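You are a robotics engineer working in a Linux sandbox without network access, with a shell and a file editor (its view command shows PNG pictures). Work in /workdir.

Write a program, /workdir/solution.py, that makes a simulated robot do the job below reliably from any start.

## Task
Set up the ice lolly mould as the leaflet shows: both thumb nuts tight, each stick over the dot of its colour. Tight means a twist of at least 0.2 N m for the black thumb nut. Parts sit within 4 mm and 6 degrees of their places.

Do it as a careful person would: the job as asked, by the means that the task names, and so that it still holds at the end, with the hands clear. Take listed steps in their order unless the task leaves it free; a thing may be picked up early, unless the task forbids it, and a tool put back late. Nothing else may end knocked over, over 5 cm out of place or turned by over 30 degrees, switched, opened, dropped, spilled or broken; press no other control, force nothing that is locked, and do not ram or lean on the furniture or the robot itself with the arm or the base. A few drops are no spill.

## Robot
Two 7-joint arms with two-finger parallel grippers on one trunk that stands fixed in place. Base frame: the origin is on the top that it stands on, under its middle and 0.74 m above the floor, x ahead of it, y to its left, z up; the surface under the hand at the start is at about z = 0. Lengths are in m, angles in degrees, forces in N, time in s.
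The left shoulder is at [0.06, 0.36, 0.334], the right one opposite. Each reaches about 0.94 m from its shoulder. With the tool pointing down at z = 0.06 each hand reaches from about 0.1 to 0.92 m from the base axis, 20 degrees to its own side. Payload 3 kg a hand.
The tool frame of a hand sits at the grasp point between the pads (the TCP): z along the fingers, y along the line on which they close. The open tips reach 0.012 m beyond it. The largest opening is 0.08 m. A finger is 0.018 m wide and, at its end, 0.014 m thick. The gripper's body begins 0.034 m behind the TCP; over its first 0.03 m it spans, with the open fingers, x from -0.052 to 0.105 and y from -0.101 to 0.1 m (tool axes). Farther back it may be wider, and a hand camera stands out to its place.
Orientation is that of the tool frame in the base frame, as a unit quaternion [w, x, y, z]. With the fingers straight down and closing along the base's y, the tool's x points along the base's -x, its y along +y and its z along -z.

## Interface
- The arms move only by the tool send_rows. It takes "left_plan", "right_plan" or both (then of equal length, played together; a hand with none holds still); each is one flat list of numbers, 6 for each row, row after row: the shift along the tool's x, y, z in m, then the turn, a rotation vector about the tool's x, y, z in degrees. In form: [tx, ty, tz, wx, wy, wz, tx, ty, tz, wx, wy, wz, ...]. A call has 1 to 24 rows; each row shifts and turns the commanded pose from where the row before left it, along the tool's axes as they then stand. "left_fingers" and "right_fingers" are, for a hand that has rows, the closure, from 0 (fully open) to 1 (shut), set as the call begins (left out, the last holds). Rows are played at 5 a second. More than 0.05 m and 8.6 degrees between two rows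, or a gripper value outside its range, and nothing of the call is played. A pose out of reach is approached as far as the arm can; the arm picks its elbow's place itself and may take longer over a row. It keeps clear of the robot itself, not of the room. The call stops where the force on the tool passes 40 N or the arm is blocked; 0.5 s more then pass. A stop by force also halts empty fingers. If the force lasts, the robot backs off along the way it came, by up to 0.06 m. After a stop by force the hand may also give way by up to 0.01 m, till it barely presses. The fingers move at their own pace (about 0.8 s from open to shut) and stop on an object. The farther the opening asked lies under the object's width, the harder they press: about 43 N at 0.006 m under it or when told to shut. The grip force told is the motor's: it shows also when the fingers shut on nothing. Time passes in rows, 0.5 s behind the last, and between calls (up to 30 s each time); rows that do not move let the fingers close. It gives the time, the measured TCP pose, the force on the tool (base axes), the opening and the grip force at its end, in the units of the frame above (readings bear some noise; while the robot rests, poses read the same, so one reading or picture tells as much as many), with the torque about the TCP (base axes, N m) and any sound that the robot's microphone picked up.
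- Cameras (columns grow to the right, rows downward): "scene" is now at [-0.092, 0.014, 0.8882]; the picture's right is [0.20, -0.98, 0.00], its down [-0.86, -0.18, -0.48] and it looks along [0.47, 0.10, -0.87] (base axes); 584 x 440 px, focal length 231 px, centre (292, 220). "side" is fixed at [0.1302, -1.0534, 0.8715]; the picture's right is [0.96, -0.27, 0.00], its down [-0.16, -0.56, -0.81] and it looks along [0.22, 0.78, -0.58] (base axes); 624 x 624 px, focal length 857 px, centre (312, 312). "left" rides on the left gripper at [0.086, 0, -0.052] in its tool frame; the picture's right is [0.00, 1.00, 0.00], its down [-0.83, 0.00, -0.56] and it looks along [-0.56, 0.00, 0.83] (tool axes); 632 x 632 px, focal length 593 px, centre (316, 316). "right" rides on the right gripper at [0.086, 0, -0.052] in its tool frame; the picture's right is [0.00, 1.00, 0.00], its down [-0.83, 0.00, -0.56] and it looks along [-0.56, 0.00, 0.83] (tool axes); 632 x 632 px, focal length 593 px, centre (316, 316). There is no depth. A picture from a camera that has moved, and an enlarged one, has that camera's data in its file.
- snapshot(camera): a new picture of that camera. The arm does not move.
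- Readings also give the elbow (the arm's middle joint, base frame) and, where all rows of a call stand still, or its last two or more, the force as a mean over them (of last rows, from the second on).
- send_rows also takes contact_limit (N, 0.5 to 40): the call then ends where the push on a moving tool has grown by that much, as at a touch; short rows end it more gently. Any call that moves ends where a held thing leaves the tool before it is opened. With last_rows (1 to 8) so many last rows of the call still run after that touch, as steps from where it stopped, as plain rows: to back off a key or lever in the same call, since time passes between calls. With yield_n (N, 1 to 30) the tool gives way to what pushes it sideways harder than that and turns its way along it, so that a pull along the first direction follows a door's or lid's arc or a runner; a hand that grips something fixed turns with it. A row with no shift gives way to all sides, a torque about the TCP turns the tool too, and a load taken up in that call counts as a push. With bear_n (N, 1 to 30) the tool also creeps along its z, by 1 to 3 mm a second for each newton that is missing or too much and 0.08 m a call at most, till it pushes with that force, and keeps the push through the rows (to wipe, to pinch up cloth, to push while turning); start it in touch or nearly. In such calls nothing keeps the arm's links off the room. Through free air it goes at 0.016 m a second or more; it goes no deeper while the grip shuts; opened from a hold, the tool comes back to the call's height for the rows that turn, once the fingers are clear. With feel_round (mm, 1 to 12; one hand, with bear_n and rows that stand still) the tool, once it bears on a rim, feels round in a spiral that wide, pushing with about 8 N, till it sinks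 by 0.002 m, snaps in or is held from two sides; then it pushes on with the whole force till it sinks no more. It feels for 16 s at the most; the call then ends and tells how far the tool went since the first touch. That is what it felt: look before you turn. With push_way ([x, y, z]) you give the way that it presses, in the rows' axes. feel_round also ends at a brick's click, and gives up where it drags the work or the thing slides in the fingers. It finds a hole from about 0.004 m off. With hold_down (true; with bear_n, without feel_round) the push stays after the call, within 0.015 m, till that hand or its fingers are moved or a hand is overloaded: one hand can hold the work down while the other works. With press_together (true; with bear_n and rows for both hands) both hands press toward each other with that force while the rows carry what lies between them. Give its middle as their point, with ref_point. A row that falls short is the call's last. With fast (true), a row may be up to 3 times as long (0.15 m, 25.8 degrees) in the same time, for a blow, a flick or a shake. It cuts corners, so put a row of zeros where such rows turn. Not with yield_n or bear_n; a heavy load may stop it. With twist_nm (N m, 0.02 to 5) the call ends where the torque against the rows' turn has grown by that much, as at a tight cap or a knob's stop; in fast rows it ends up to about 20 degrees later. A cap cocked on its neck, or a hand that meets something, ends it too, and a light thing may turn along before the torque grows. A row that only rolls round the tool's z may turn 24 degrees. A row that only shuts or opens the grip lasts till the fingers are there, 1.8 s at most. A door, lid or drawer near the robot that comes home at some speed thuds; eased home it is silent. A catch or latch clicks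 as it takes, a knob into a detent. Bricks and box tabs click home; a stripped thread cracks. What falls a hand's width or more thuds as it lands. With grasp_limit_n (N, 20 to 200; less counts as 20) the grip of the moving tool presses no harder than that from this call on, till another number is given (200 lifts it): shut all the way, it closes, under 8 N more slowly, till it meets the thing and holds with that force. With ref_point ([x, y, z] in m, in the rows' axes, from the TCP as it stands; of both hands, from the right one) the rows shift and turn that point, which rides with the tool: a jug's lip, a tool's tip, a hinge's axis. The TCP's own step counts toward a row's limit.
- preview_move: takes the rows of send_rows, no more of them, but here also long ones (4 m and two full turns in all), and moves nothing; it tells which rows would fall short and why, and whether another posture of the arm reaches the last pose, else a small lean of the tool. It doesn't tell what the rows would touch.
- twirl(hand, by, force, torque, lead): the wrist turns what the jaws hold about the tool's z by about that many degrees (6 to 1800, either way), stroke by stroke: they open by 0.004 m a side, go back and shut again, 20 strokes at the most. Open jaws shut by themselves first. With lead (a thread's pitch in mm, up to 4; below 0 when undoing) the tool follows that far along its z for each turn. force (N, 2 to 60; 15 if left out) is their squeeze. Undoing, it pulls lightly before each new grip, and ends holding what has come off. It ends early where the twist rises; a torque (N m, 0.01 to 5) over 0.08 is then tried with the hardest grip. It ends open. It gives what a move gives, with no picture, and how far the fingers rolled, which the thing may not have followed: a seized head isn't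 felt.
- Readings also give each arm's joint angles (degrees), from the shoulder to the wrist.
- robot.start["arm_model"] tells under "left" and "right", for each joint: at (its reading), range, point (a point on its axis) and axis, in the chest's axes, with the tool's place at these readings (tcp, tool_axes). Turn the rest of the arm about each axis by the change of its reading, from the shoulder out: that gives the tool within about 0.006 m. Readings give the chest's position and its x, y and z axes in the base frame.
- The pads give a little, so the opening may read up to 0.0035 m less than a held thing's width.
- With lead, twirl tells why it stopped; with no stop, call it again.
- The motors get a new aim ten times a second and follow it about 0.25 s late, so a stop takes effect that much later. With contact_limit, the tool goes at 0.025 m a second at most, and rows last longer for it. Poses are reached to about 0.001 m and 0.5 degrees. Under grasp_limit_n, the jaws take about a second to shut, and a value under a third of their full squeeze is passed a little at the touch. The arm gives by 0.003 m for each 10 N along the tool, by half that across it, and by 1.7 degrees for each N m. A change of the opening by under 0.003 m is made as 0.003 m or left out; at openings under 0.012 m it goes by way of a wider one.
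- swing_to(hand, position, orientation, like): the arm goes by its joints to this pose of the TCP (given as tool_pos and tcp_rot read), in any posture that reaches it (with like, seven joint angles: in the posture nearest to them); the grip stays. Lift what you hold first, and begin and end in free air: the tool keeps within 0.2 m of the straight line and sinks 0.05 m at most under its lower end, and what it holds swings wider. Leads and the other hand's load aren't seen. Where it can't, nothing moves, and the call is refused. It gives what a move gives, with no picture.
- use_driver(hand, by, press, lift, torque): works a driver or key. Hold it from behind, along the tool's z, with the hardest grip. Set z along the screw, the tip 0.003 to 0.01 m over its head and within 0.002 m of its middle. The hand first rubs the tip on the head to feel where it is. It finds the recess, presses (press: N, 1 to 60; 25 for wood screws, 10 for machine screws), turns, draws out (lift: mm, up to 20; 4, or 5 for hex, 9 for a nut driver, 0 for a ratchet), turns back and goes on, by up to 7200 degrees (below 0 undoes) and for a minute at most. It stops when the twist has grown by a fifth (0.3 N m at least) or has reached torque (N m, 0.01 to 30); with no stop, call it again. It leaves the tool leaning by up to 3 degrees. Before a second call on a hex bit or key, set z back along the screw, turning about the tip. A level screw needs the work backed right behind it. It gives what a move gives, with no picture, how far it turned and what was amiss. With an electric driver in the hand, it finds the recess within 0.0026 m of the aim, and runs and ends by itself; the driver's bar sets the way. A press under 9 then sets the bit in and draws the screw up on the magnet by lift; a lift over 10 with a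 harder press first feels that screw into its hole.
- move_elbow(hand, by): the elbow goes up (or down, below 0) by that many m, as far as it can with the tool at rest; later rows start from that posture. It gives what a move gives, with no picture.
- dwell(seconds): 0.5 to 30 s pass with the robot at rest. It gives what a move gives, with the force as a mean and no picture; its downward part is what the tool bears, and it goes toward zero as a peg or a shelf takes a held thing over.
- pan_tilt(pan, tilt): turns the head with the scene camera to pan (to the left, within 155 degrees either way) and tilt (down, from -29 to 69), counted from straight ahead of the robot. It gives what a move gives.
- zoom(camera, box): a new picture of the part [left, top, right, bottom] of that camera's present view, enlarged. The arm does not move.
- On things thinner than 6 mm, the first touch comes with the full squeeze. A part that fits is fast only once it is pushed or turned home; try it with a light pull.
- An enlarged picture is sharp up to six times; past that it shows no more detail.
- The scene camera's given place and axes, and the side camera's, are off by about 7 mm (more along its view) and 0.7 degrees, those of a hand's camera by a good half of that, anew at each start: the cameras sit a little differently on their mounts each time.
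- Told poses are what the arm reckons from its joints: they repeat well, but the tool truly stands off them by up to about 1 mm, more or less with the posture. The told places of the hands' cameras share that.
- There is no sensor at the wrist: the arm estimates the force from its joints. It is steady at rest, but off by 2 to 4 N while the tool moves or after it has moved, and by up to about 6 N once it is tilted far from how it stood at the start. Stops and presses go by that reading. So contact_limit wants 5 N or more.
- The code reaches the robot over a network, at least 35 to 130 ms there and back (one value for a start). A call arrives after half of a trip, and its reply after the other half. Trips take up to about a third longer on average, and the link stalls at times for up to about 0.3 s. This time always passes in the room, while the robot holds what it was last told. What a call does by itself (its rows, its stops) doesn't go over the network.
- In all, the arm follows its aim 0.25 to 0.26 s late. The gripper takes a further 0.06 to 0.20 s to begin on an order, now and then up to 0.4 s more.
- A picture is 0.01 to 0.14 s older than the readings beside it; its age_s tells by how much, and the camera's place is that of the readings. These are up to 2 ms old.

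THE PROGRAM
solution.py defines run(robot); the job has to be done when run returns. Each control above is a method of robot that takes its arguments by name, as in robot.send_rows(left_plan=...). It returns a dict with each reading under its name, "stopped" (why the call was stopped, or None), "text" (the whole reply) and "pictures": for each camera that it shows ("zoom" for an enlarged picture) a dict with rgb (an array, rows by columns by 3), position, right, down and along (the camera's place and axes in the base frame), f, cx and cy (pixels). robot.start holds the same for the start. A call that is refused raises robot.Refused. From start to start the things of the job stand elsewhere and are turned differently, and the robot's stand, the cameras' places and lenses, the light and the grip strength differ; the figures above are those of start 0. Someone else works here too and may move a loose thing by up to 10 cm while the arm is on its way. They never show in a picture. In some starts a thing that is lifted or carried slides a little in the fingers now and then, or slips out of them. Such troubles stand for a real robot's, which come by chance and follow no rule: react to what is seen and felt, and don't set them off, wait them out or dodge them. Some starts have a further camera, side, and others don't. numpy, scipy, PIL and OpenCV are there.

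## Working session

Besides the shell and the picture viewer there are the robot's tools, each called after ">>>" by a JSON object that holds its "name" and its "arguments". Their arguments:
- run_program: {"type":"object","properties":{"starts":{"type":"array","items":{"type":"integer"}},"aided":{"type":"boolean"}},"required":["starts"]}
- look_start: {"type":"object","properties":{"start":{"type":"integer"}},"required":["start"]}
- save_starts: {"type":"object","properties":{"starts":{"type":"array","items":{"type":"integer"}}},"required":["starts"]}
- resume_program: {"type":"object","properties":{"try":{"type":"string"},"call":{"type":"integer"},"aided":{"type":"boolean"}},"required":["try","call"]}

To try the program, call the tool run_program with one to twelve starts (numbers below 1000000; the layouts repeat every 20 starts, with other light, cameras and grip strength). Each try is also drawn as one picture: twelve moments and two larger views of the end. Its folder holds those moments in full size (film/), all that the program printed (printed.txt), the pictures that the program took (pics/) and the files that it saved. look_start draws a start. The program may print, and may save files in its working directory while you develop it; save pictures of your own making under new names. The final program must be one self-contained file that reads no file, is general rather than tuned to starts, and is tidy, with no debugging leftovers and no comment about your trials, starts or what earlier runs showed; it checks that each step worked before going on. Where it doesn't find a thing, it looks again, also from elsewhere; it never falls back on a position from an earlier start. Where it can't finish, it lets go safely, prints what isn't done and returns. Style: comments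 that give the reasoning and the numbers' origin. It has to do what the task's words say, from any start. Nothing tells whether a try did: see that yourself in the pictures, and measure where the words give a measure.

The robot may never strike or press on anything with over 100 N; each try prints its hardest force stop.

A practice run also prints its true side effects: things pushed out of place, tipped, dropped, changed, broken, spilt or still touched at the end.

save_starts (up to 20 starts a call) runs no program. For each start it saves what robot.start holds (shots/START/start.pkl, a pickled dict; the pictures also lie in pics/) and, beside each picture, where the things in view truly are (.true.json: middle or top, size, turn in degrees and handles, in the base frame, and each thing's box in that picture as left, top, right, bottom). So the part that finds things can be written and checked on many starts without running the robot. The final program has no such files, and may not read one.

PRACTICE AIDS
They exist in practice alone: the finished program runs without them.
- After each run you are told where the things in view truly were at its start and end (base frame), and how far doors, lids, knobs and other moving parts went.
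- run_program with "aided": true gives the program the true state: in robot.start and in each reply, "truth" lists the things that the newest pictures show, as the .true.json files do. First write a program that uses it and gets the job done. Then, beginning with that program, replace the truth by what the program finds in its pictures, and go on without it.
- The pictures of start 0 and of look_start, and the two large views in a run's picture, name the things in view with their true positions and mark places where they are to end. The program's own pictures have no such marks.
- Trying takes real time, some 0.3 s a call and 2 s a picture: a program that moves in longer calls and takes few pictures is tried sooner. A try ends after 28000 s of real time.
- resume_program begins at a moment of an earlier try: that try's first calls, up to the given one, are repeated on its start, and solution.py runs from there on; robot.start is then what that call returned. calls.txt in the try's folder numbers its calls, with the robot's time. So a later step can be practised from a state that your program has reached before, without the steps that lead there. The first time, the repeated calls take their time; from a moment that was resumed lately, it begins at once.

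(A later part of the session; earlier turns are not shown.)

View /workdir/v/scene0.png

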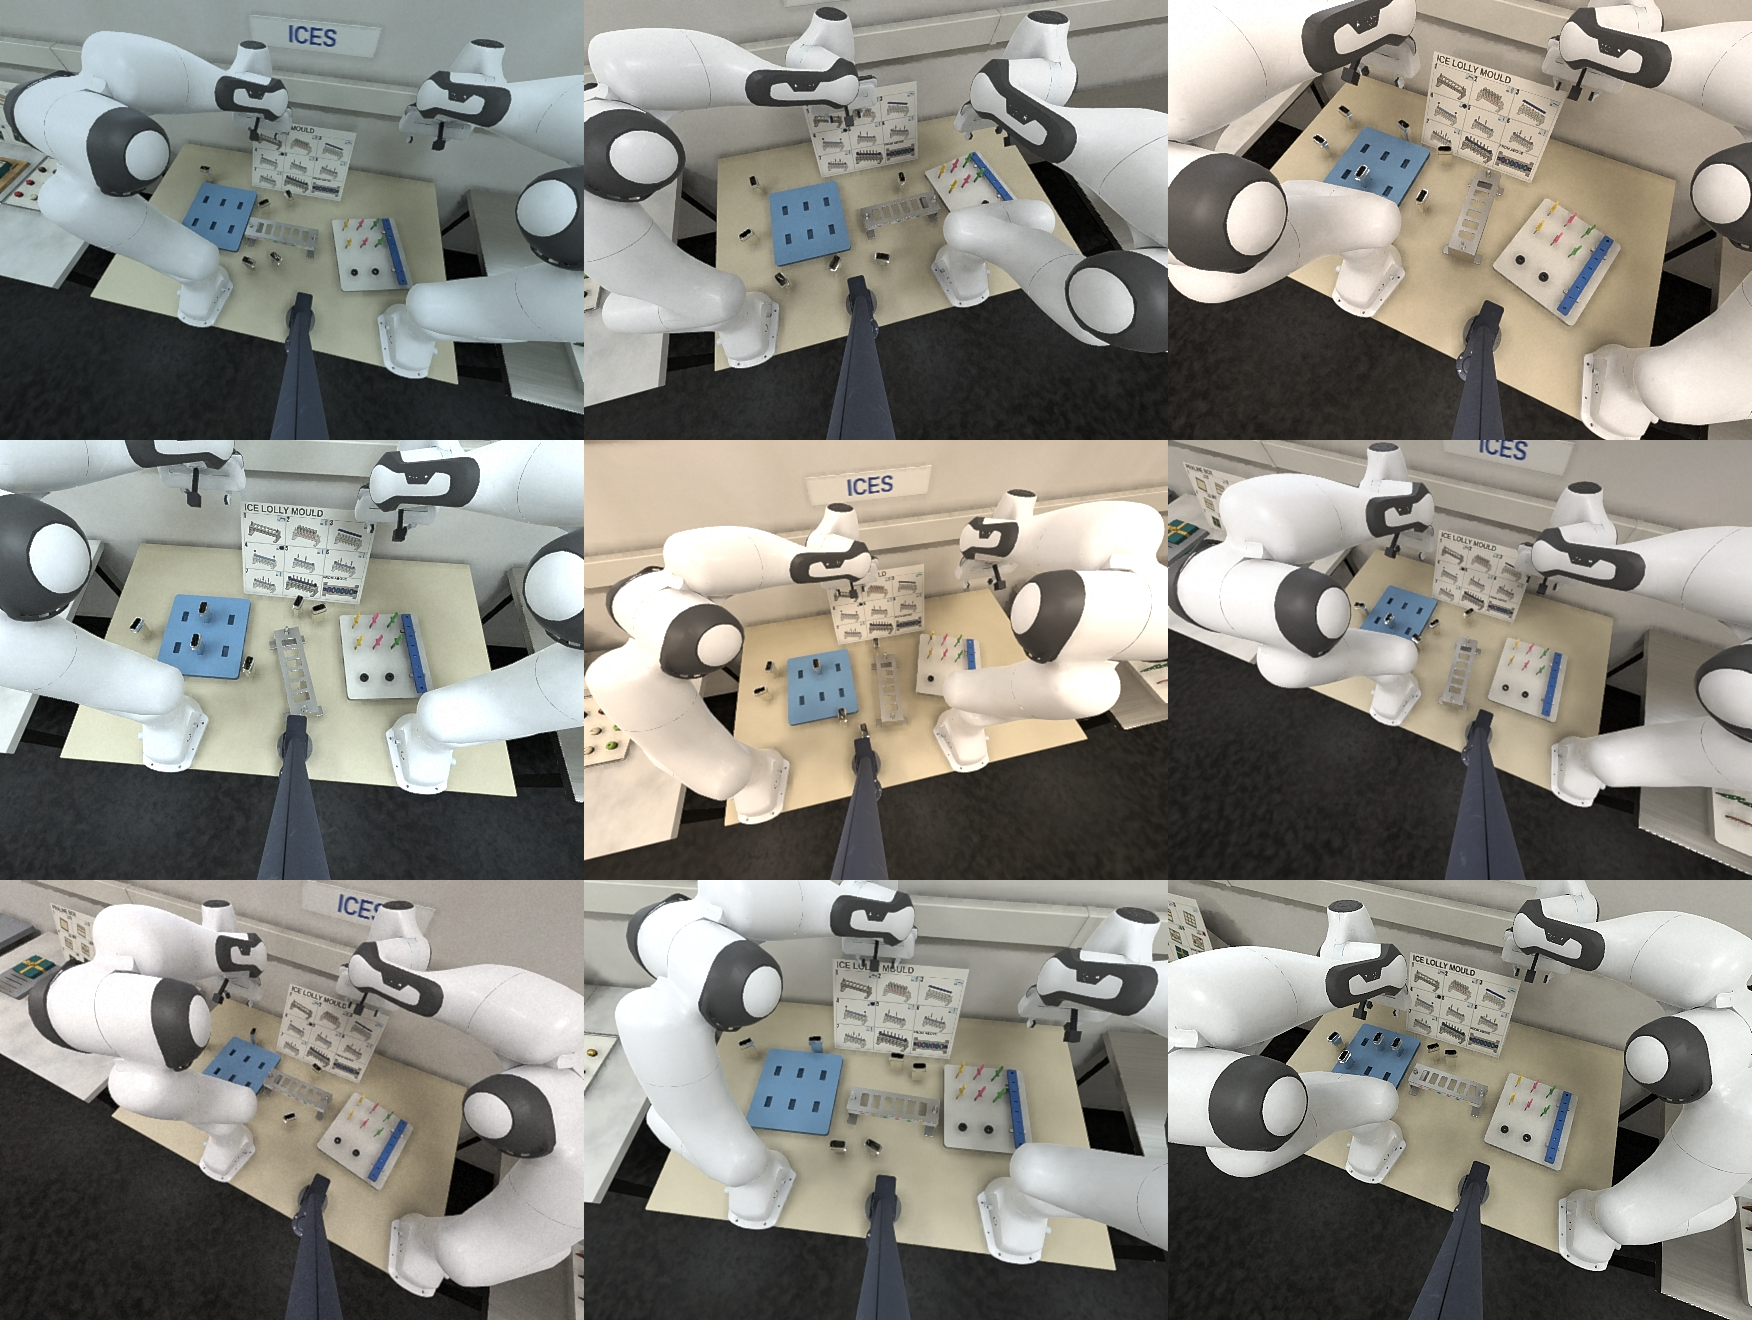

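```bash
cd /workdir; python3 -c "
import json
for s in (15,17):
    for t in json.load(open(f'shots/{s}/pics/000_scene.true.json'))['things']: print(s,t)
for s in range(20):
    for t in json.load(open(f'shots/{s}/pics/000_scene.true.json'))['things']:
        if t['tilt'] not in (0,3): print(s,t)
"
```

```text
15 {'name': 'lolly mould frame', 'centre': [0.325, -0.175, 0.056], 'size': [0.28, 0.12, 0.111], 'yaw': -90.0, 'tilt': 0, 'foot_top_z': [0.0, 0.111], 'box': [261, 195, 341, 244]}
15 {'name': 'lolly mould cup', 'centre': [0.33, 0.312, 0.041], 'size': [0.029, 0.051, 0.082], 'yaw': -59.0, 'tilt': 0, 'foot_top_z': [0.0, 0.082], 'box': [157, 239, 177, 257]}
15 {'name': 'lolly stick', 'centre': [0.352, -0.498, 0.055], 'size': [0.011, 0.024, 0.102], 'yaw': -109.0, 'tilt': 3, 'foot_top_z': [0.004, 0.106], 'box': [374, 180, 383, 195]}
15 {'name': 'lolly mould cup', 'centre': [0.285, 0.13, 0.045], 'size': [0.029, 0.051, 0.082], 'yaw': -90.0, 'tilt': 0, 'foot_top_z': [0.004, 0.086], 'box': [214, 236, 227, 255]}
15 {'name': 'lolly stick', 'centre': [0.447, -0.467, 0.055], 'size': [0.011, 0.024, 0.102], 'yaw': -109.0, 'tilt': 3, 'foot_top_z': [0.004, 0.106], 'box': [358, 163, 365, 178]}
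15 {'name': 'lolly mould cup', 'centre': [0.445, -0.175, 0.041], 'size': [0.029, 0.051, 0.082], 'yaw': 59.0, 'tilt': 0, 'foot_top_z': [0.0, 0.082], 'box': [287, 180, 296, 200]}
15 {'name': 'lolly stick', 'centre': [0.332, -0.555, 0.055], 'size': [0.011, 0.024, 0.102], 'yaw': -109.0, 'tilt': 3, 'foot_top_z': [0.004, 0.106], 'box': [389, 181, 399, 196]}
15 {'name': 'lolly mould cup', 'centre': [0.405, 0.21, 0.045], 'size': [0.029, 0.051, 0.082], 'yaw': -90.0, 'tilt': 0, 'foot_top_z': [0.004, 0.086], 'box': [187, 212, 200, 231]}
15 {'name': 'lolly stick', 'centre': [0.427, -0.524, 0.055], 'size': [0.011, 0.024, 0.102], 'yaw': -109.0, 'tilt': 3, 'foot_top_z': [0.004, 0.106], 'box': [372, 164, 380, 179]}
15 {'name': 'lolly mould cup', 'centre': [0.13, -0.077, 0.041], 'size': [0.029, 0.051, 0.082], 'yaw': 9.0, 'tilt': 0, 'foot_top_z': [0.0, 0.082], 'box': [281, 264, 297, 279]}
15 {'name': 'lolly stick', 'centre': [0.408, -0.581, 0.055], 'size': [0.011, 0.024, 0.102], 'yaw': -109.0, 'tilt': 3, 'foot_top_z': [0.004, 0.106], 'box': [386, 164, 396, 179]}
15 {'name': 'lolly mould cup', 'centre': [0.159, -0.218, 0.041], 'size': [0.029, 0.051, 0.082], 'yaw': -81.0, 'tilt': 0, 'foot_top_z': [0.0, 0.082], 'box': [321, 243, 333, 262]}
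15 {'name': 'lolly stick', 'centre': [0.371, -0.442, 0.055], 'size': [0.011, 0.024, 0.102], 'yaw': -109.0, 'tilt': 3, 'foot_top_z': [0.004, 0.106], 'box': [359, 180, 367, 195]}
15 {'name': 'stick guide bar', 'centre': [0.293, -0.608, 0.034], 'size': [0.28, 0.03, 0.008], 'yaw': -19.0, 'tilt': 0, 'foot_top_z': [0.03, 0.038], 'box': [399, 169, 414, 209]}
15 {'name': 'black thumb nut', 'centre': [0.267, -0.42, 0.028], 'size': [0.027, 0.027, 0.015], 'yaw': -109.0, 'tilt': 0, 'foot_top_z': [0.02, 0.035]}
15 {'name': 'lolly leaflet', 'centre': [0.629, -0.175, 0.133], 'size': [0.42, 0.193, 0.265], 'yaw': -90.0, 'tilt': 0, 'foot_top_z': [0.0, 0.265], 'box': [217, 93, 333, 191]}
17 {'name': 'lolly mould frame', 'centre': [0.31, 0.219, 0.056], 'size': [0.28, 0.12, 0.111], 'yaw': 0.0, 'tilt': 0, 'foot_top_z': [0.0, 0.111], 'box': [260, 176, 326, 263]}
17 {'name': 'lolly mould cup', 'centre': [0.171, 0.469, 0.021], 'size': [0.029, 0.051, 0.082], 'yaw': -179.0, 'tilt': 75, 'foot_top_z': [-0.007, 0.048]}
17 {'name': 'lolly stick', 'centre': [0.287, -0.036, 0.055], 'size': [0.011, 0.024, 0.102], 'yaw': -67.0, 'tilt': 3, 'foot_top_z': [0.004, 0.106], 'box': [361, 245, 370, 258]}
17 {'name': 'lolly mould cup', 'centre': [0.267, 0.718, 0.041], 'size': [0.029, 0.051, 0.082], 'yaw': 66.0, 'tilt': 0, 'foot_top_z': [0.0, 0.082], 'box': [167, 171, 176, 181]}
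17 {'name': 'lolly stick', 'centre': [0.337, 0.05, 0.055], 'size': [0.011, 0.024, 0.102], 'yaw': -67.0, 'tilt': 3, 'foot_top_z': [0.004, 0.106], 'box': [342, 220, 349, 235]}
17 {'name': 'lolly mould cup', 'centre': [0.3, 0.485, 0.045], 'size': [0.029, 0.051, 0.082], 'yaw': -90.0, 'tilt': 0, 'foot_top_z': [0.004, 0.086], 'box': [218, 176, 232, 197]}
17 {'name': 'lolly stick', 'centre': [0.31, -0.091, 0.055], 'size': [0.011, 0.024, 0.102], 'yaw': -67.0, 'tilt': 3, 'foot_top_z': [0.004, 0.106], 'box': [379, 246, 391, 260]}
17 {'name': 'lolly mould cup', 'centre': [0.42, 0.645, 0.045], 'size': [0.029, 0.051, 0.082], 'yaw': -90.0, 'tilt': 0, 'foot_top_z': [0.004, 0.086], 'box': [199, 137, 214, 158]}
17 {'name': 'lolly stick', 'centre': [0.36, -0.005, 0.055], 'size': [0.011, 0.024, 0.102], 'yaw': -67.0, 'tilt': 3, 'foot_top_z': [0.004, 0.106], 'box': [359, 221, 369, 236]}
17 {'name': 'lolly mould cup', 'centre': [0.42, 0.565, 0.045], 'size': [0.029, 0.051, 0.082], 'yaw': -90.0, 'tilt': 0, 'foot_top_z': [0.004, 0.086], 'box': [218, 144, 231, 165]}
17 {'name': 'lolly stick', 'centre': [0.384, -0.061, 0.055], 'size': [0.011, 0.024, 0.102], 'yaw': -67.0, 'tilt': 3, 'foot_top_z': [0.004, 0.106], 'box': [377, 222, 388, 237]}
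17 {'name': 'lolly mould cup', 'centre': [0.42, 0.485, 0.045], 'size': [0.029, 0.051, 0.082], 'yaw': -90.0, 'tilt': 0, 'foot_top_z': [0.004, 0.086], 'box': [236, 152, 249, 173]}
17 {'name': 'lolly stick', 'centre': [0.263, 0.019, 0.055], 'size': [0.011, 0.024, 0.102], 'yaw': -67.0, 'tilt': 3, 'foot_top_z': [0.004, 0.106], 'box': [342, 244, 350, 257]}
17 {'name': 'stick guide bar', 'centre': [0.316, -0.157, 0.034], 'size': [0.28, 0.03, 0.008], 'yaw': 23.0, 'tilt': 0, 'foot_top_z': [0.03, 0.038], 'box': [393, 223, 413, 310]}
17 {'name': 'black thumb nut', 'centre': [0.172, -0.033, 0.028], 'size': [0.027, 0.027, 0.015], 'yaw': -67.0, 'tilt': 0, 'foot_top_z': [0.02, 0.035], 'box': [344, 283, 353, 292]}
17 {'name': 'black thumb nut', 'centre': [0.202, -0.107, 0.028], 'size': [0.027, 0.027, 0.015], 'yaw': -67.0, 'tilt': 0, 'foot_top_z': [0.02, 0.035], 'box': [370, 284, 380, 294]}
17 {'name': 'lolly mould cup', 'centre': [0.171, 0.469, 0.021], 'size': [0.029, 0.051, 0.082], 'yaw': -179.0, 'tilt': 75, 'foot_top_z': [-0.007, 0.048]}
```

>>> {"name": "look_start", "arguments": {"start": 17}}

```text
time: 0.0
left_tool_pos: [0.4324, 0.5134, 0.3427]
left_tcp_rot: [0.0, 0.002, 1.0, 0.0]
left_force: [0.0, 0.0, 0.0]
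left_ft_torque: [0.0, 0.0, 0.0]
left_finger_gap: 0.08
left_finger_force: 0.1
left_joint angles: [-22.1, -25.9, -0.3, 143.5, -0.2, 62.4, -22.4]
left_elbow: [0.001, 0.3359, 0.654]
right_tool_pos: [0.5546, 0.1002, 0.3062]
right_tcp_rot: [0.0, 0.0, 1.0, 0.0]
right_force: [0.0, 0.0, 0.0]
right_ft_torque: [0.0, 0.0, 0.0]
right_finger_gap: 0.08
right_finger_force: 0.1
right_joint angles: [40.0, 23.7, 3.5, 89.8, -1.5, 66.6, 43.8]
right_elbow: [0.2121, -0.2261, 0.5899]
chest position: [0.0, 0.0002, 0.334]
chest axes: [[1.0, -0.0002, 0.0], [0.0002, 1.0, 0.0], [0.0, 0.0, 1.0]]
head pan, tilt: [26.6, 62.6]
pictures: runs/002_start17/pics/000_scene.png, runs/002_start17/pics/000_right.png, runs/002_start17/pics/000_left.png, runs/002_start17/pics/000_side.png
```

View /workdir/runs/002_start17/pics/000_side.png

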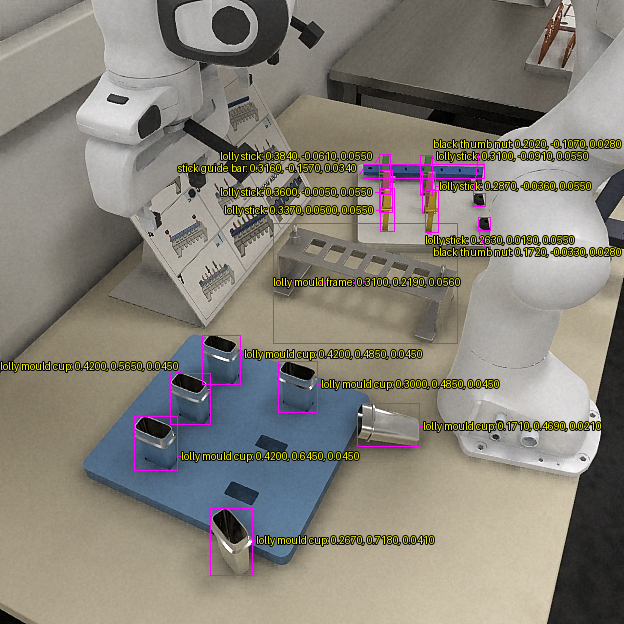

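```bash
cd /workdir; python3 -c "
import json
for s in range(20):
    for t in json.load(open(f'shots/{s}/pics/000_scene.true.json'))['things']:
        if 'leaf' in t['name']: print(s,t)
"
```

```text
15 {'name': 'lolly leaflet', 'centre': [0.629, -0.175, 0.133], 'size': [0.42, 0.193, 0.265], 'yaw': -90.0, 'tilt': 0, 'foot_top_z': [0.0, 0.265], 'box': [217, 93, 333, 191]}
```

```bash
cd /workdir; cat > devlib.py <<'E'
import numpy as np, pickle, os, time
from scipy.spatial.transform import Rotation as Rot
def qR(q): return Rot.from_quat([q[1],q[2],q[3],q[0]]).as_matrix()
def Rq(R):
    q=Rot.from_matrix(R).as_quat(); return [q[3],q[0],q[1],q[2]]
def Rz(d): return Rot.from_euler('z',d,degrees=True).as_matrix()
def Ry(d): return Rot.from_euler('y',d,degrees=True).as_matrix()
def down(yaw,pitch=0): return Rz(yaw)@np.diag([-1.,1,-1])@Ry(pitch)
class D:
    def __init__(s,robot):
        s.r=robot; s.last=robot.start; s.n=0
    def pose(s,h): return np.array(s.last[h+'_tool_pos']),qR(s.last[h+'_tcp_rot'])
    def go(s,h,p,R,step=0.045,**kw):
        p0,R0=s.pose(h); p=np.array(p,float)
        rv=Rot.from_matrix(R0.T@R).as_rotvec()
        n=int(max(1,np.ceil(np.linalg.norm(p-p0)/step),np.ceil(np.degrees(np.linalg.norm(rv))/8)))
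        rows=[];Rc=R0
        for i in range(n):
            rows.append(list(Rc.T@(p-p0)/n)+list(np.degrees(rv)/n)); Rc=Rc@Rot.from_rotvec(rv/n).as_matrix()
        for i in range(0,n,24):
            s.last=s.r.send_rows(**{h+'_plan':[float(x) for r in rows[i:i+24] for x in r]},**kw)
            if s.last['stopped']: print('STOP',s.last['text']); break
        return s.last
    def snap(s,c,tag=''):
        r=s.r.snapshot(camera=c); s.n+=1
        pickle.dump(r,open(f'snap{s.n:03d}_{tag}.pkl','wb')); return r
E
cat > solution.py <<'E'
import os,sys,time
sys.path.insert(0,'/workdir')
print(os.getcwd(),os.listdir('.'))
from devlib import *
def run(robot):
    d=D(robot)
    T=robot.start['truth']
    t=time.time()
    r=d.go('left',[0.35,0.5,0.35],down(0)); print(r['text'],list(r), list(r.get('pictures',{})),time.time()-t)
    d.go('right',[0.35,-0.35,0.35],down(0))
    r=robot.zoom(camera='scene',box=[245,112,365,205]); print(r['text'],list(r),{k:v for k,v in r['pictures']['zoom'].items() if k!='rgb'},r['pictures']['zoom']['rgb'].shape)
    d.go('right',[0.35,0.13,0.35],down(0,-20)); r=d.snap('right','leaf'); print(r['text'],list(r))
    d.go('right',[0.45,0.02,0.2],down(0,-10)); d.snap('right','leaf')
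    d.go('right',[0.45,0.02,0.3],down(0,-20)); d.snap('right','leaf')
    d.go('right',[0.45,0.13,0.3],down(0,-20)); d.snap('right','leaf')
    d.go('right',[0.45,0.13,0.2],down(0,-10)); d.snap('right','leaf')
    d.go('right',[0.22,0.13,0.27],down(0)); d.snap('right','frame')
    d.go('right',[0.28,0.03,0.16],down(0)); d.snap('right','frame')
    d.go('right',[0.28,0.23,0.16],down(0)); d.snap('right','frame')
    d.go('right',[0.29,0.0,0.16],down(90)); d.snap('right','frame')
    d.go('right',[0.25,-0.2,0.3],down(14)); d.snap('right','tray')
    d.go('right',[0.317,-0.189,0.14],down(14)); d.snap('right','stick')
    d.go('right',[0.317,-0.189,0.14],down(104)); d.snap('right','stick')
    d.go('right',[0.203,-0.169,0.14],down(104)); d.snap('right','nut')
    d.go('right',[0.203,-0.169,0.09],down(44)); d.snap('right','nut')
    d.go('right',[0.203,-0.169,0.2],down(44))
    d.go('right',[0.327,-0.35,0.2],down(104)); d.snap('right','bar')
    d.go('right',[0.40,-0.30,0.13],down(104)); d.snap('right','bar')
    d.go('left',[0.406,0.235,0.25],down(0)); d.snap('left','cup')
    d.go('left',[0.406,0.235,0.13],down(-48)); d.snap('left','cup')
    d.go('left',[0.406,0.235,0.13],down(42)); d.snap('left','cup')
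    d.go('left',[0.406,0.235,0.3],down(0))
    d.go('left',[0.4,0.4,0.45],down(0,34)); d.snap('left','over')
    print(time.time()-t)
E
```

```text
(no output)
```

>>> {"name": "run_program", "arguments": {"starts": [0], "aided": true}}

```text
start 0: the program ran to its end; ended at 46 s after 45 calls; force stops 0; side effects: none; picture: runs/003_start0/film.png
truly, at the start (base frame, m): lolly mould frame middle [0.291, 0.13, 0.056], turned -90.0 degrees; lolly mould cup middle [0.406, 0.235, 0.041], turned -138.0 degrees; lolly stick middle [0.317, -0.189, 0.055], turned -76.0 degrees; lolly mould cup middle [0.184, 0.13, 0.041], turned -27.0 degrees; lolly stick middle [0.38, -0.112, 0.055], turned -76.0 degrees; lolly mould cup middle [0.47, 0.14, 0.041], turned -50.0 degrees; lolly stick middle [0.331, -0.248, 0.055], turned -76.0 degrees; lolly mould cup middle [0.232, 0.587, 0.041], turned -52.0 degrees; lolly stick middle [0.394, -0.17, 0.055], turned -76.0 degrees; lolly mould cup middle [0.149, 0.223, 0.041], turned 168.0 degrees; lolly stick middle [0.409, -0.228, 0.055], turned -76.0 degrees; lolly mould cup middle [0.531, 0.546, 0.041], turned 179.0 degrees; lolly stick middle [0.302, -0.131, 0.055], turned -76.0 degrees; stick guide bar middle [0.327, -0.313, 0.034], turned 14.0 degrees; black thumb nut middle [0.203, -0.169, 0.028], turned -76.0 degrees; black thumb nut middle [0.223, -0.247, 0.028], turned -76.0 degrees
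truly, at the end (base frame, m): lolly mould frame middle [0.291, 0.13, 0.056], turned -90.0 degrees; lolly mould cup middle [0.406, 0.235, 0.041], turned -138.0 degrees; lolly stick middle [0.317, -0.189, 0.055], turned -76.0 degrees; lolly mould cup middle [0.184, 0.13, 0.041], turned -27.0 degrees; lolly stick middle [0.38, -0.112, 0.055], turned -76.0 degrees; lolly mould cup middle [0.47, 0.14, 0.041], turned -50.0 degrees; lolly stick middle [0.331, -0.248, 0.055], turned -76.0 degrees; lolly mould cup middle [0.232, 0.587, 0.041], turned -52.0 degrees; lolly stick middle [0.394, -0.17, 0.055], turned -76.0 degrees; lolly mould cup middle [0.149, 0.223, 0.041], turned 168.0 degrees; lolly stick middle [0.409, -0.228, 0.055], turned -76.0 degrees; lolly mould cup middle [0.531, 0.546, 0.041], turned 179.0 degrees; lolly stick middle [0.302, -0.131, 0.055], turned -76.0 degrees; stick guide bar middle [0.327, -0.313, 0.034], turned 14.0 degrees; black thumb nut middle [0.203, -0.169, 0.028], turned -76.0 degrees; black thumb nut middle [0.223, -0.247, 0.028], turned -76.0 degrees
/workdir/runs/003_start0 ['.link', 'solution.py', 'printed.txt', 'pics']
time: 2.2
left_tool_pos: [0.3492, 0.4992, 0.3504]
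left_tcp_rot: [0.002, 0.0, 1.0, -0.002]
left_force: [0.5, -1.2, -0.7]
left_ft_torque: [0.16, -0.11, 0.09]
left_finger_gap: 0.08
left_finger_force: 0.1
left_joint angles: [-8.5, -44.4, -15.2, 154.2, -11.0, 69.5, -15.7]
left_elbow: [-0.1058, 0.3568, 0.6151]
right_tool_pos: [0.5867, -0.2958, 0.3471]
right_tcp_rot: [-0.001, -0.001, 1.0, 0.0]
right_force: [0.4, 0.1, 0.0]
right_ft_torque: [-0.19, 0.15, -0.17]
right_finger_gap: 0.08
right_finger_force: 0.1
right_joint angles: [4.2, -3.5, 2.7, 120.4, 0.1, 63.2, 6.7]
right_elbow: [0.1229, -0.3521, 0.6539]
left joints allow a turn about the tool's z of: [240.0, -200.0]
chest position: [-0.0, -0.0002, 0.3339]
chest axes: [[1.0, 0.0001, 0.0], [-0.0001, 1.0, 0.0], [0.0, 0.0, 1.0]]
head pan, tilt: [11.6, 61.0] ['stopped', 'text', 'time', 'left_tool_pos', 'left_tcp_rot', 'left_force', 'left_ft_torque', 'left_finger_gap', 'left_finger_force', 'left_joint angles', 'left_elbow', 'right_tool_pos', 'right_tcp_rot', 'right_force', 'right_ft_torque', 'right_finger_gap', 'right_finger_force', 'right_joint angles', 'right_elbow', "left joints allow a turn about the tool's z of", 'chest position', 'chest axes', 'head pan, tilt', 'truth', 'pictures'] [] 1.5526235103607178
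4.73 times; it has an f, cx and cy of its own ['stopped', 'text', '4.73 times; it has an f, cx and cy of its own', 'truth', 'pictures'] {'position': array([-0.092 ,  0.014 ,  0.8882]), 'right': array([ 0.2018, -0.9794,  0.    ]), 'down': array([-0.8569, -0.1765, -0.4843]), 'along': array([ 0.4743,  0.0977, -0.8749]), 'f': 1093.7, 'cx': 230.5, 'cy': 511.0, 'age_s': 0.045} (440, 584, 3)
taken ['stopped', 'text', 'taken', 'truth', 'pictures']
49.804237842559814
```

```bash
cd /workdir; ls runs/003_start0 runs/003_start0/pics runs/003_start0/film; head -c 1500 runs/003_start0/calls.txt; cat > mont.py <<'E'
import sys,pickle,numpy as np
from PIL import Image
def load(f):
    if f.endswith('.pkl'):
        r=pickle.load(open(f,'rb')); return Image.fromarray(list(r['pictures'].values())[0]['rgb'])
    return Image.open(f).convert('RGB')
if __name__=='__main__':
    out,cols,rot,sc=sys.argv[1],int(sys.argv[2]),int(sys.argv[3]),float(sys.argv[4])
    ims=[load(f).rotate(rot) for f in sys.argv[5:]]
    ims=[i.resize((int(i.width*sc),int(i.height*sc)),Image.LANCZOS) for i in ims]
    w,h=max(i.width for i in ims),max(i.height for i in ims)
    M=Image.new('RGB',(w*cols,h*((len(ims)+cols-1)//cols)))
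    for k,i in enumerate(ims): M.paste(i,((k%cols)*w,(k//cols)*h))
    M.save(out)
E
python3 mont.py v/a.png 3 180 1 runs/003_start0/snap00[1-6]*.pkl
```

```text
runs/003_start0:
calls.txt
film
film.png
pics
printed.txt
snap001_leaf.pkl
snap002_leaf.pkl
snap003_leaf.pkl
snap004_leaf.pkl
snap005_leaf.pkl
snap006_frame.pkl
snap007_frame.pkl
snap008_frame.pkl
snap009_frame.pkl
snap010_tray.pkl
snap011_stick.pkl
snap012_stick.pkl
snap013_nut.pkl
snap014_nut.pkl
snap015_bar.pkl
snap016_bar.pkl
snap017_cup.pkl
snap018_cup.pkl
snap019_cup.pkl
snap020_over.pkl
solution.py

runs/003_start0/film:
00_0s.png
01_8s.png
02_8s.png
03_13s.png
04_19s.png
05_26s.png
06_26s.png
07_32s.png
08_38s.png
09_43s.png
10_43s.png
11_46s.png

runs/003_start0/pics:
000_left.json
000_left.png
000_right.json
000_right.png
000_scene.json
000_scene.png
000_side.json
000_side.png
003_zoom.json
003_zoom.png
006_right.json
006_right.png
008_right.json
008_right.png
010_right.json
010_right.png
013_right.json
013_right.png
015_right.json
015_right.png
017_right.json
017_right.png
020_right.json
020_right.png
022_right.json
022_right.png
024_right.json
024_right.png
027_right.json
027_right.png
029_right.json
029_right.png
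031_right.json
031_right.png
034_right.json
034_right.png
036_right.json
036_right.png
039_right.json
039_right.png
041_right.json
041_right.png
044_left.json
044_left.png
046_left.json
046_left.png
049_left.json
049_left.png
052_left.json
052_left.png
1 2.2 s send_rows
2 4.7 s send_rows
3 4.8 s zoom
4 7.5 s send_rows
5 7.6 s snapshot
6 10.0 s send_rows
7 10.0 s snapshot
8 12.0 s send_rows
9 12.0 s snapshot
10 13.4 s send_rows
11 13.4 s snapshot
12 15.4 s send_rows
13 15.4 s snapshot
14 17.2 s send_rows
15 17.3 s snapshot
16 18.7 s send_rows
17 18.8 s snapshot
18 20.3 s send_rows
19 20.4 s snapshot
20 23.4 s send_rows
21 23.5 s snapshot
22 26.3 s send_rows
23 26.4 s snapshot
24 27.7 s send_rows
25 27.8 s snapshot
26 30.8 s send_rows
27 30.9 s snapshot
28 31.9 s send_rows
29 31.9 s snapshot
30 32.7 s send_rows
31 32.8 s snapshot
32 33.6 s send_rows
33 34.3 s send_rows
34 34.4 s snapshot
35 35.8 s send_rows
36 35.9 s snapshot
37 37.8 s send_rows
38 37.9 s snapshot
39 39.9 s send_rows
40 40.0 s snapshot
41 42.9 s send_rows
42 43.0 s snapshot
43 44.8 s send_rows
44 46.4 s send_rows
45 46.4 s snapshot
```

View /workdir/v/a.png

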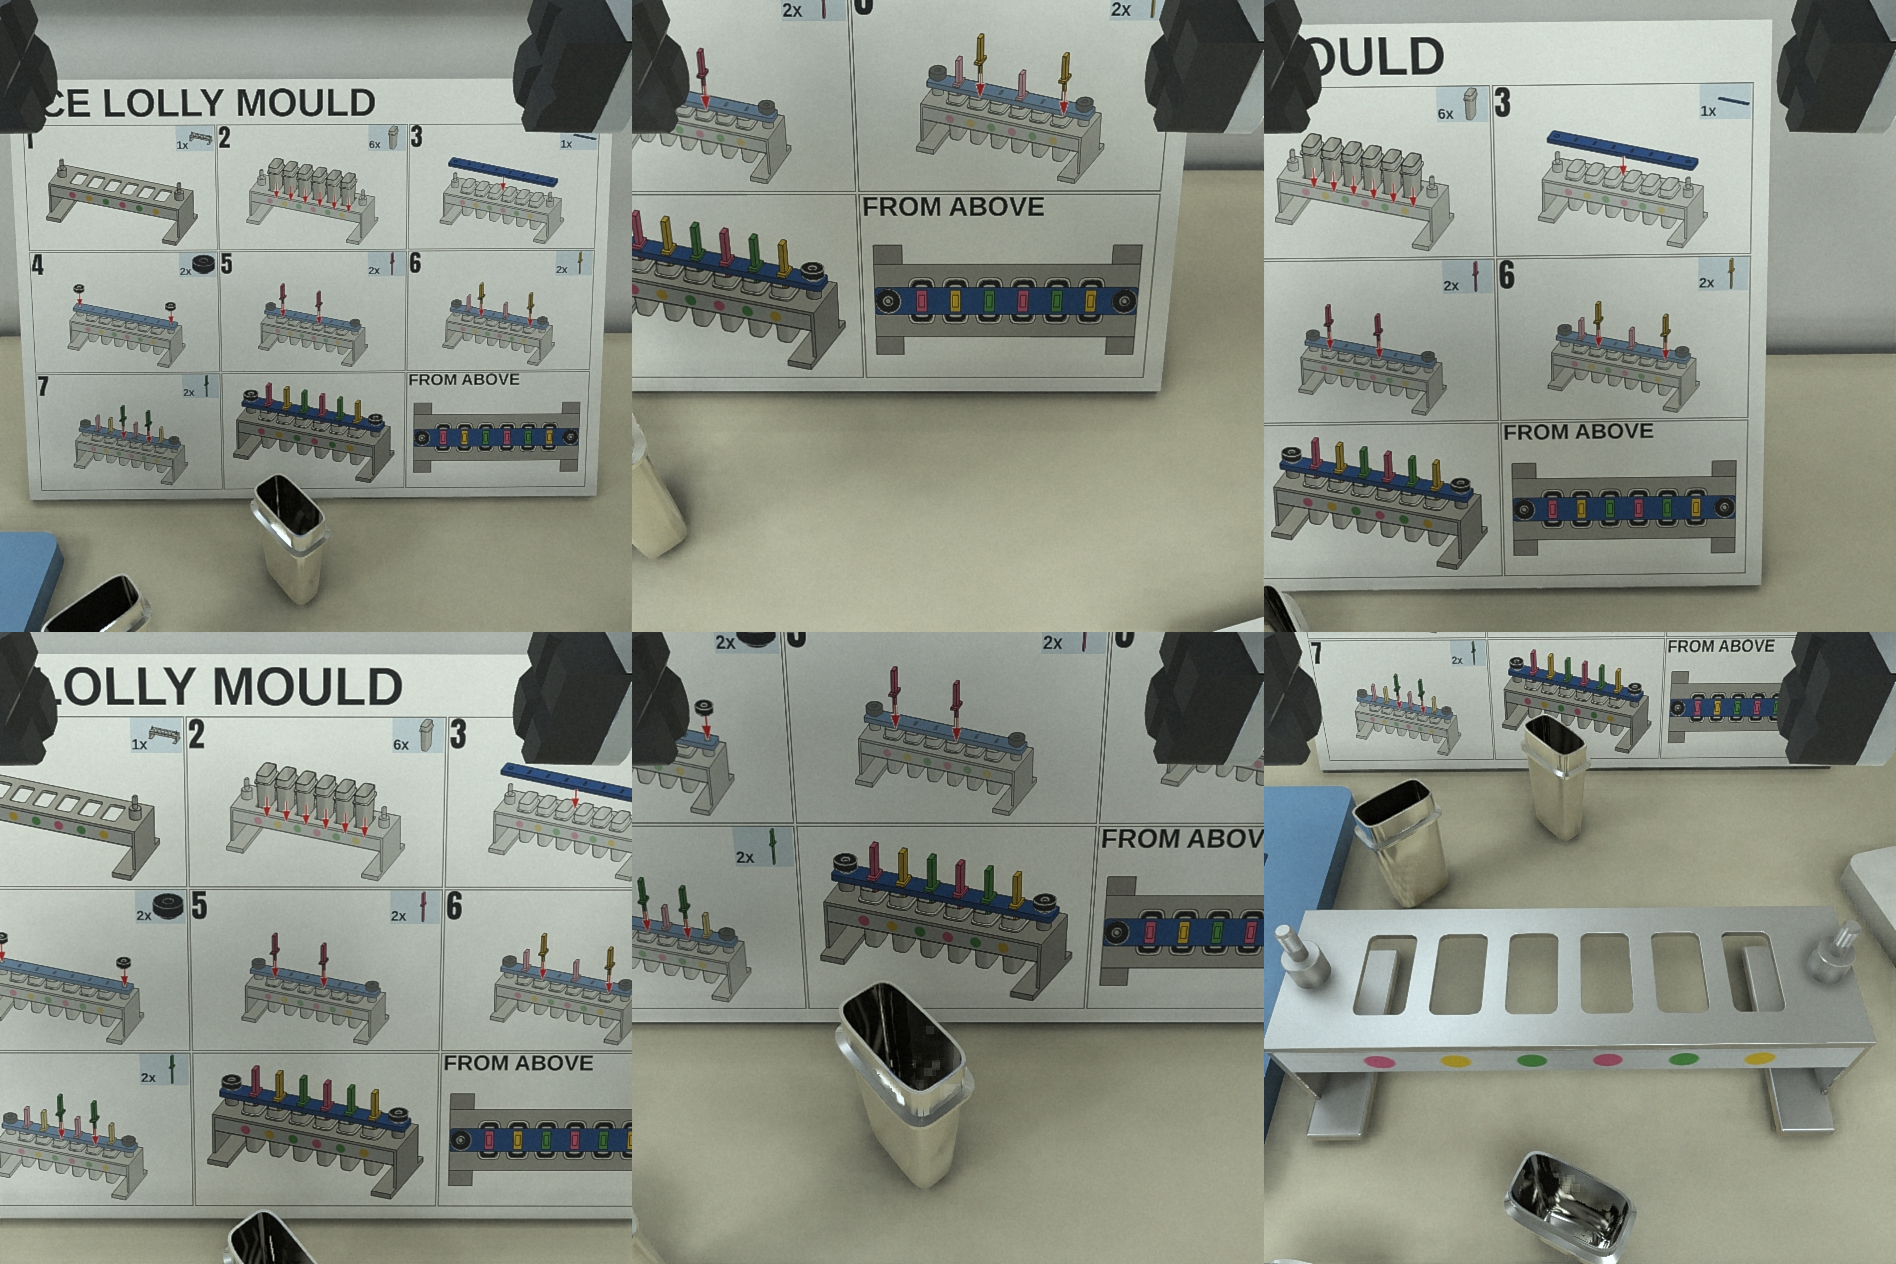

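```bash
cd /workdir; python3 mont.py v/a.png 3 180 1 runs/003_start0/snap00[7-9]*.pkl runs/003_start0/snap01[0-2]*.pkl; python3 mont.py v/b.png 4 180 0.78 runs/003_start0/snap01[3-9]*.pkl runs/003_start0/snap020*.pkl
```

```text
(no output)
```

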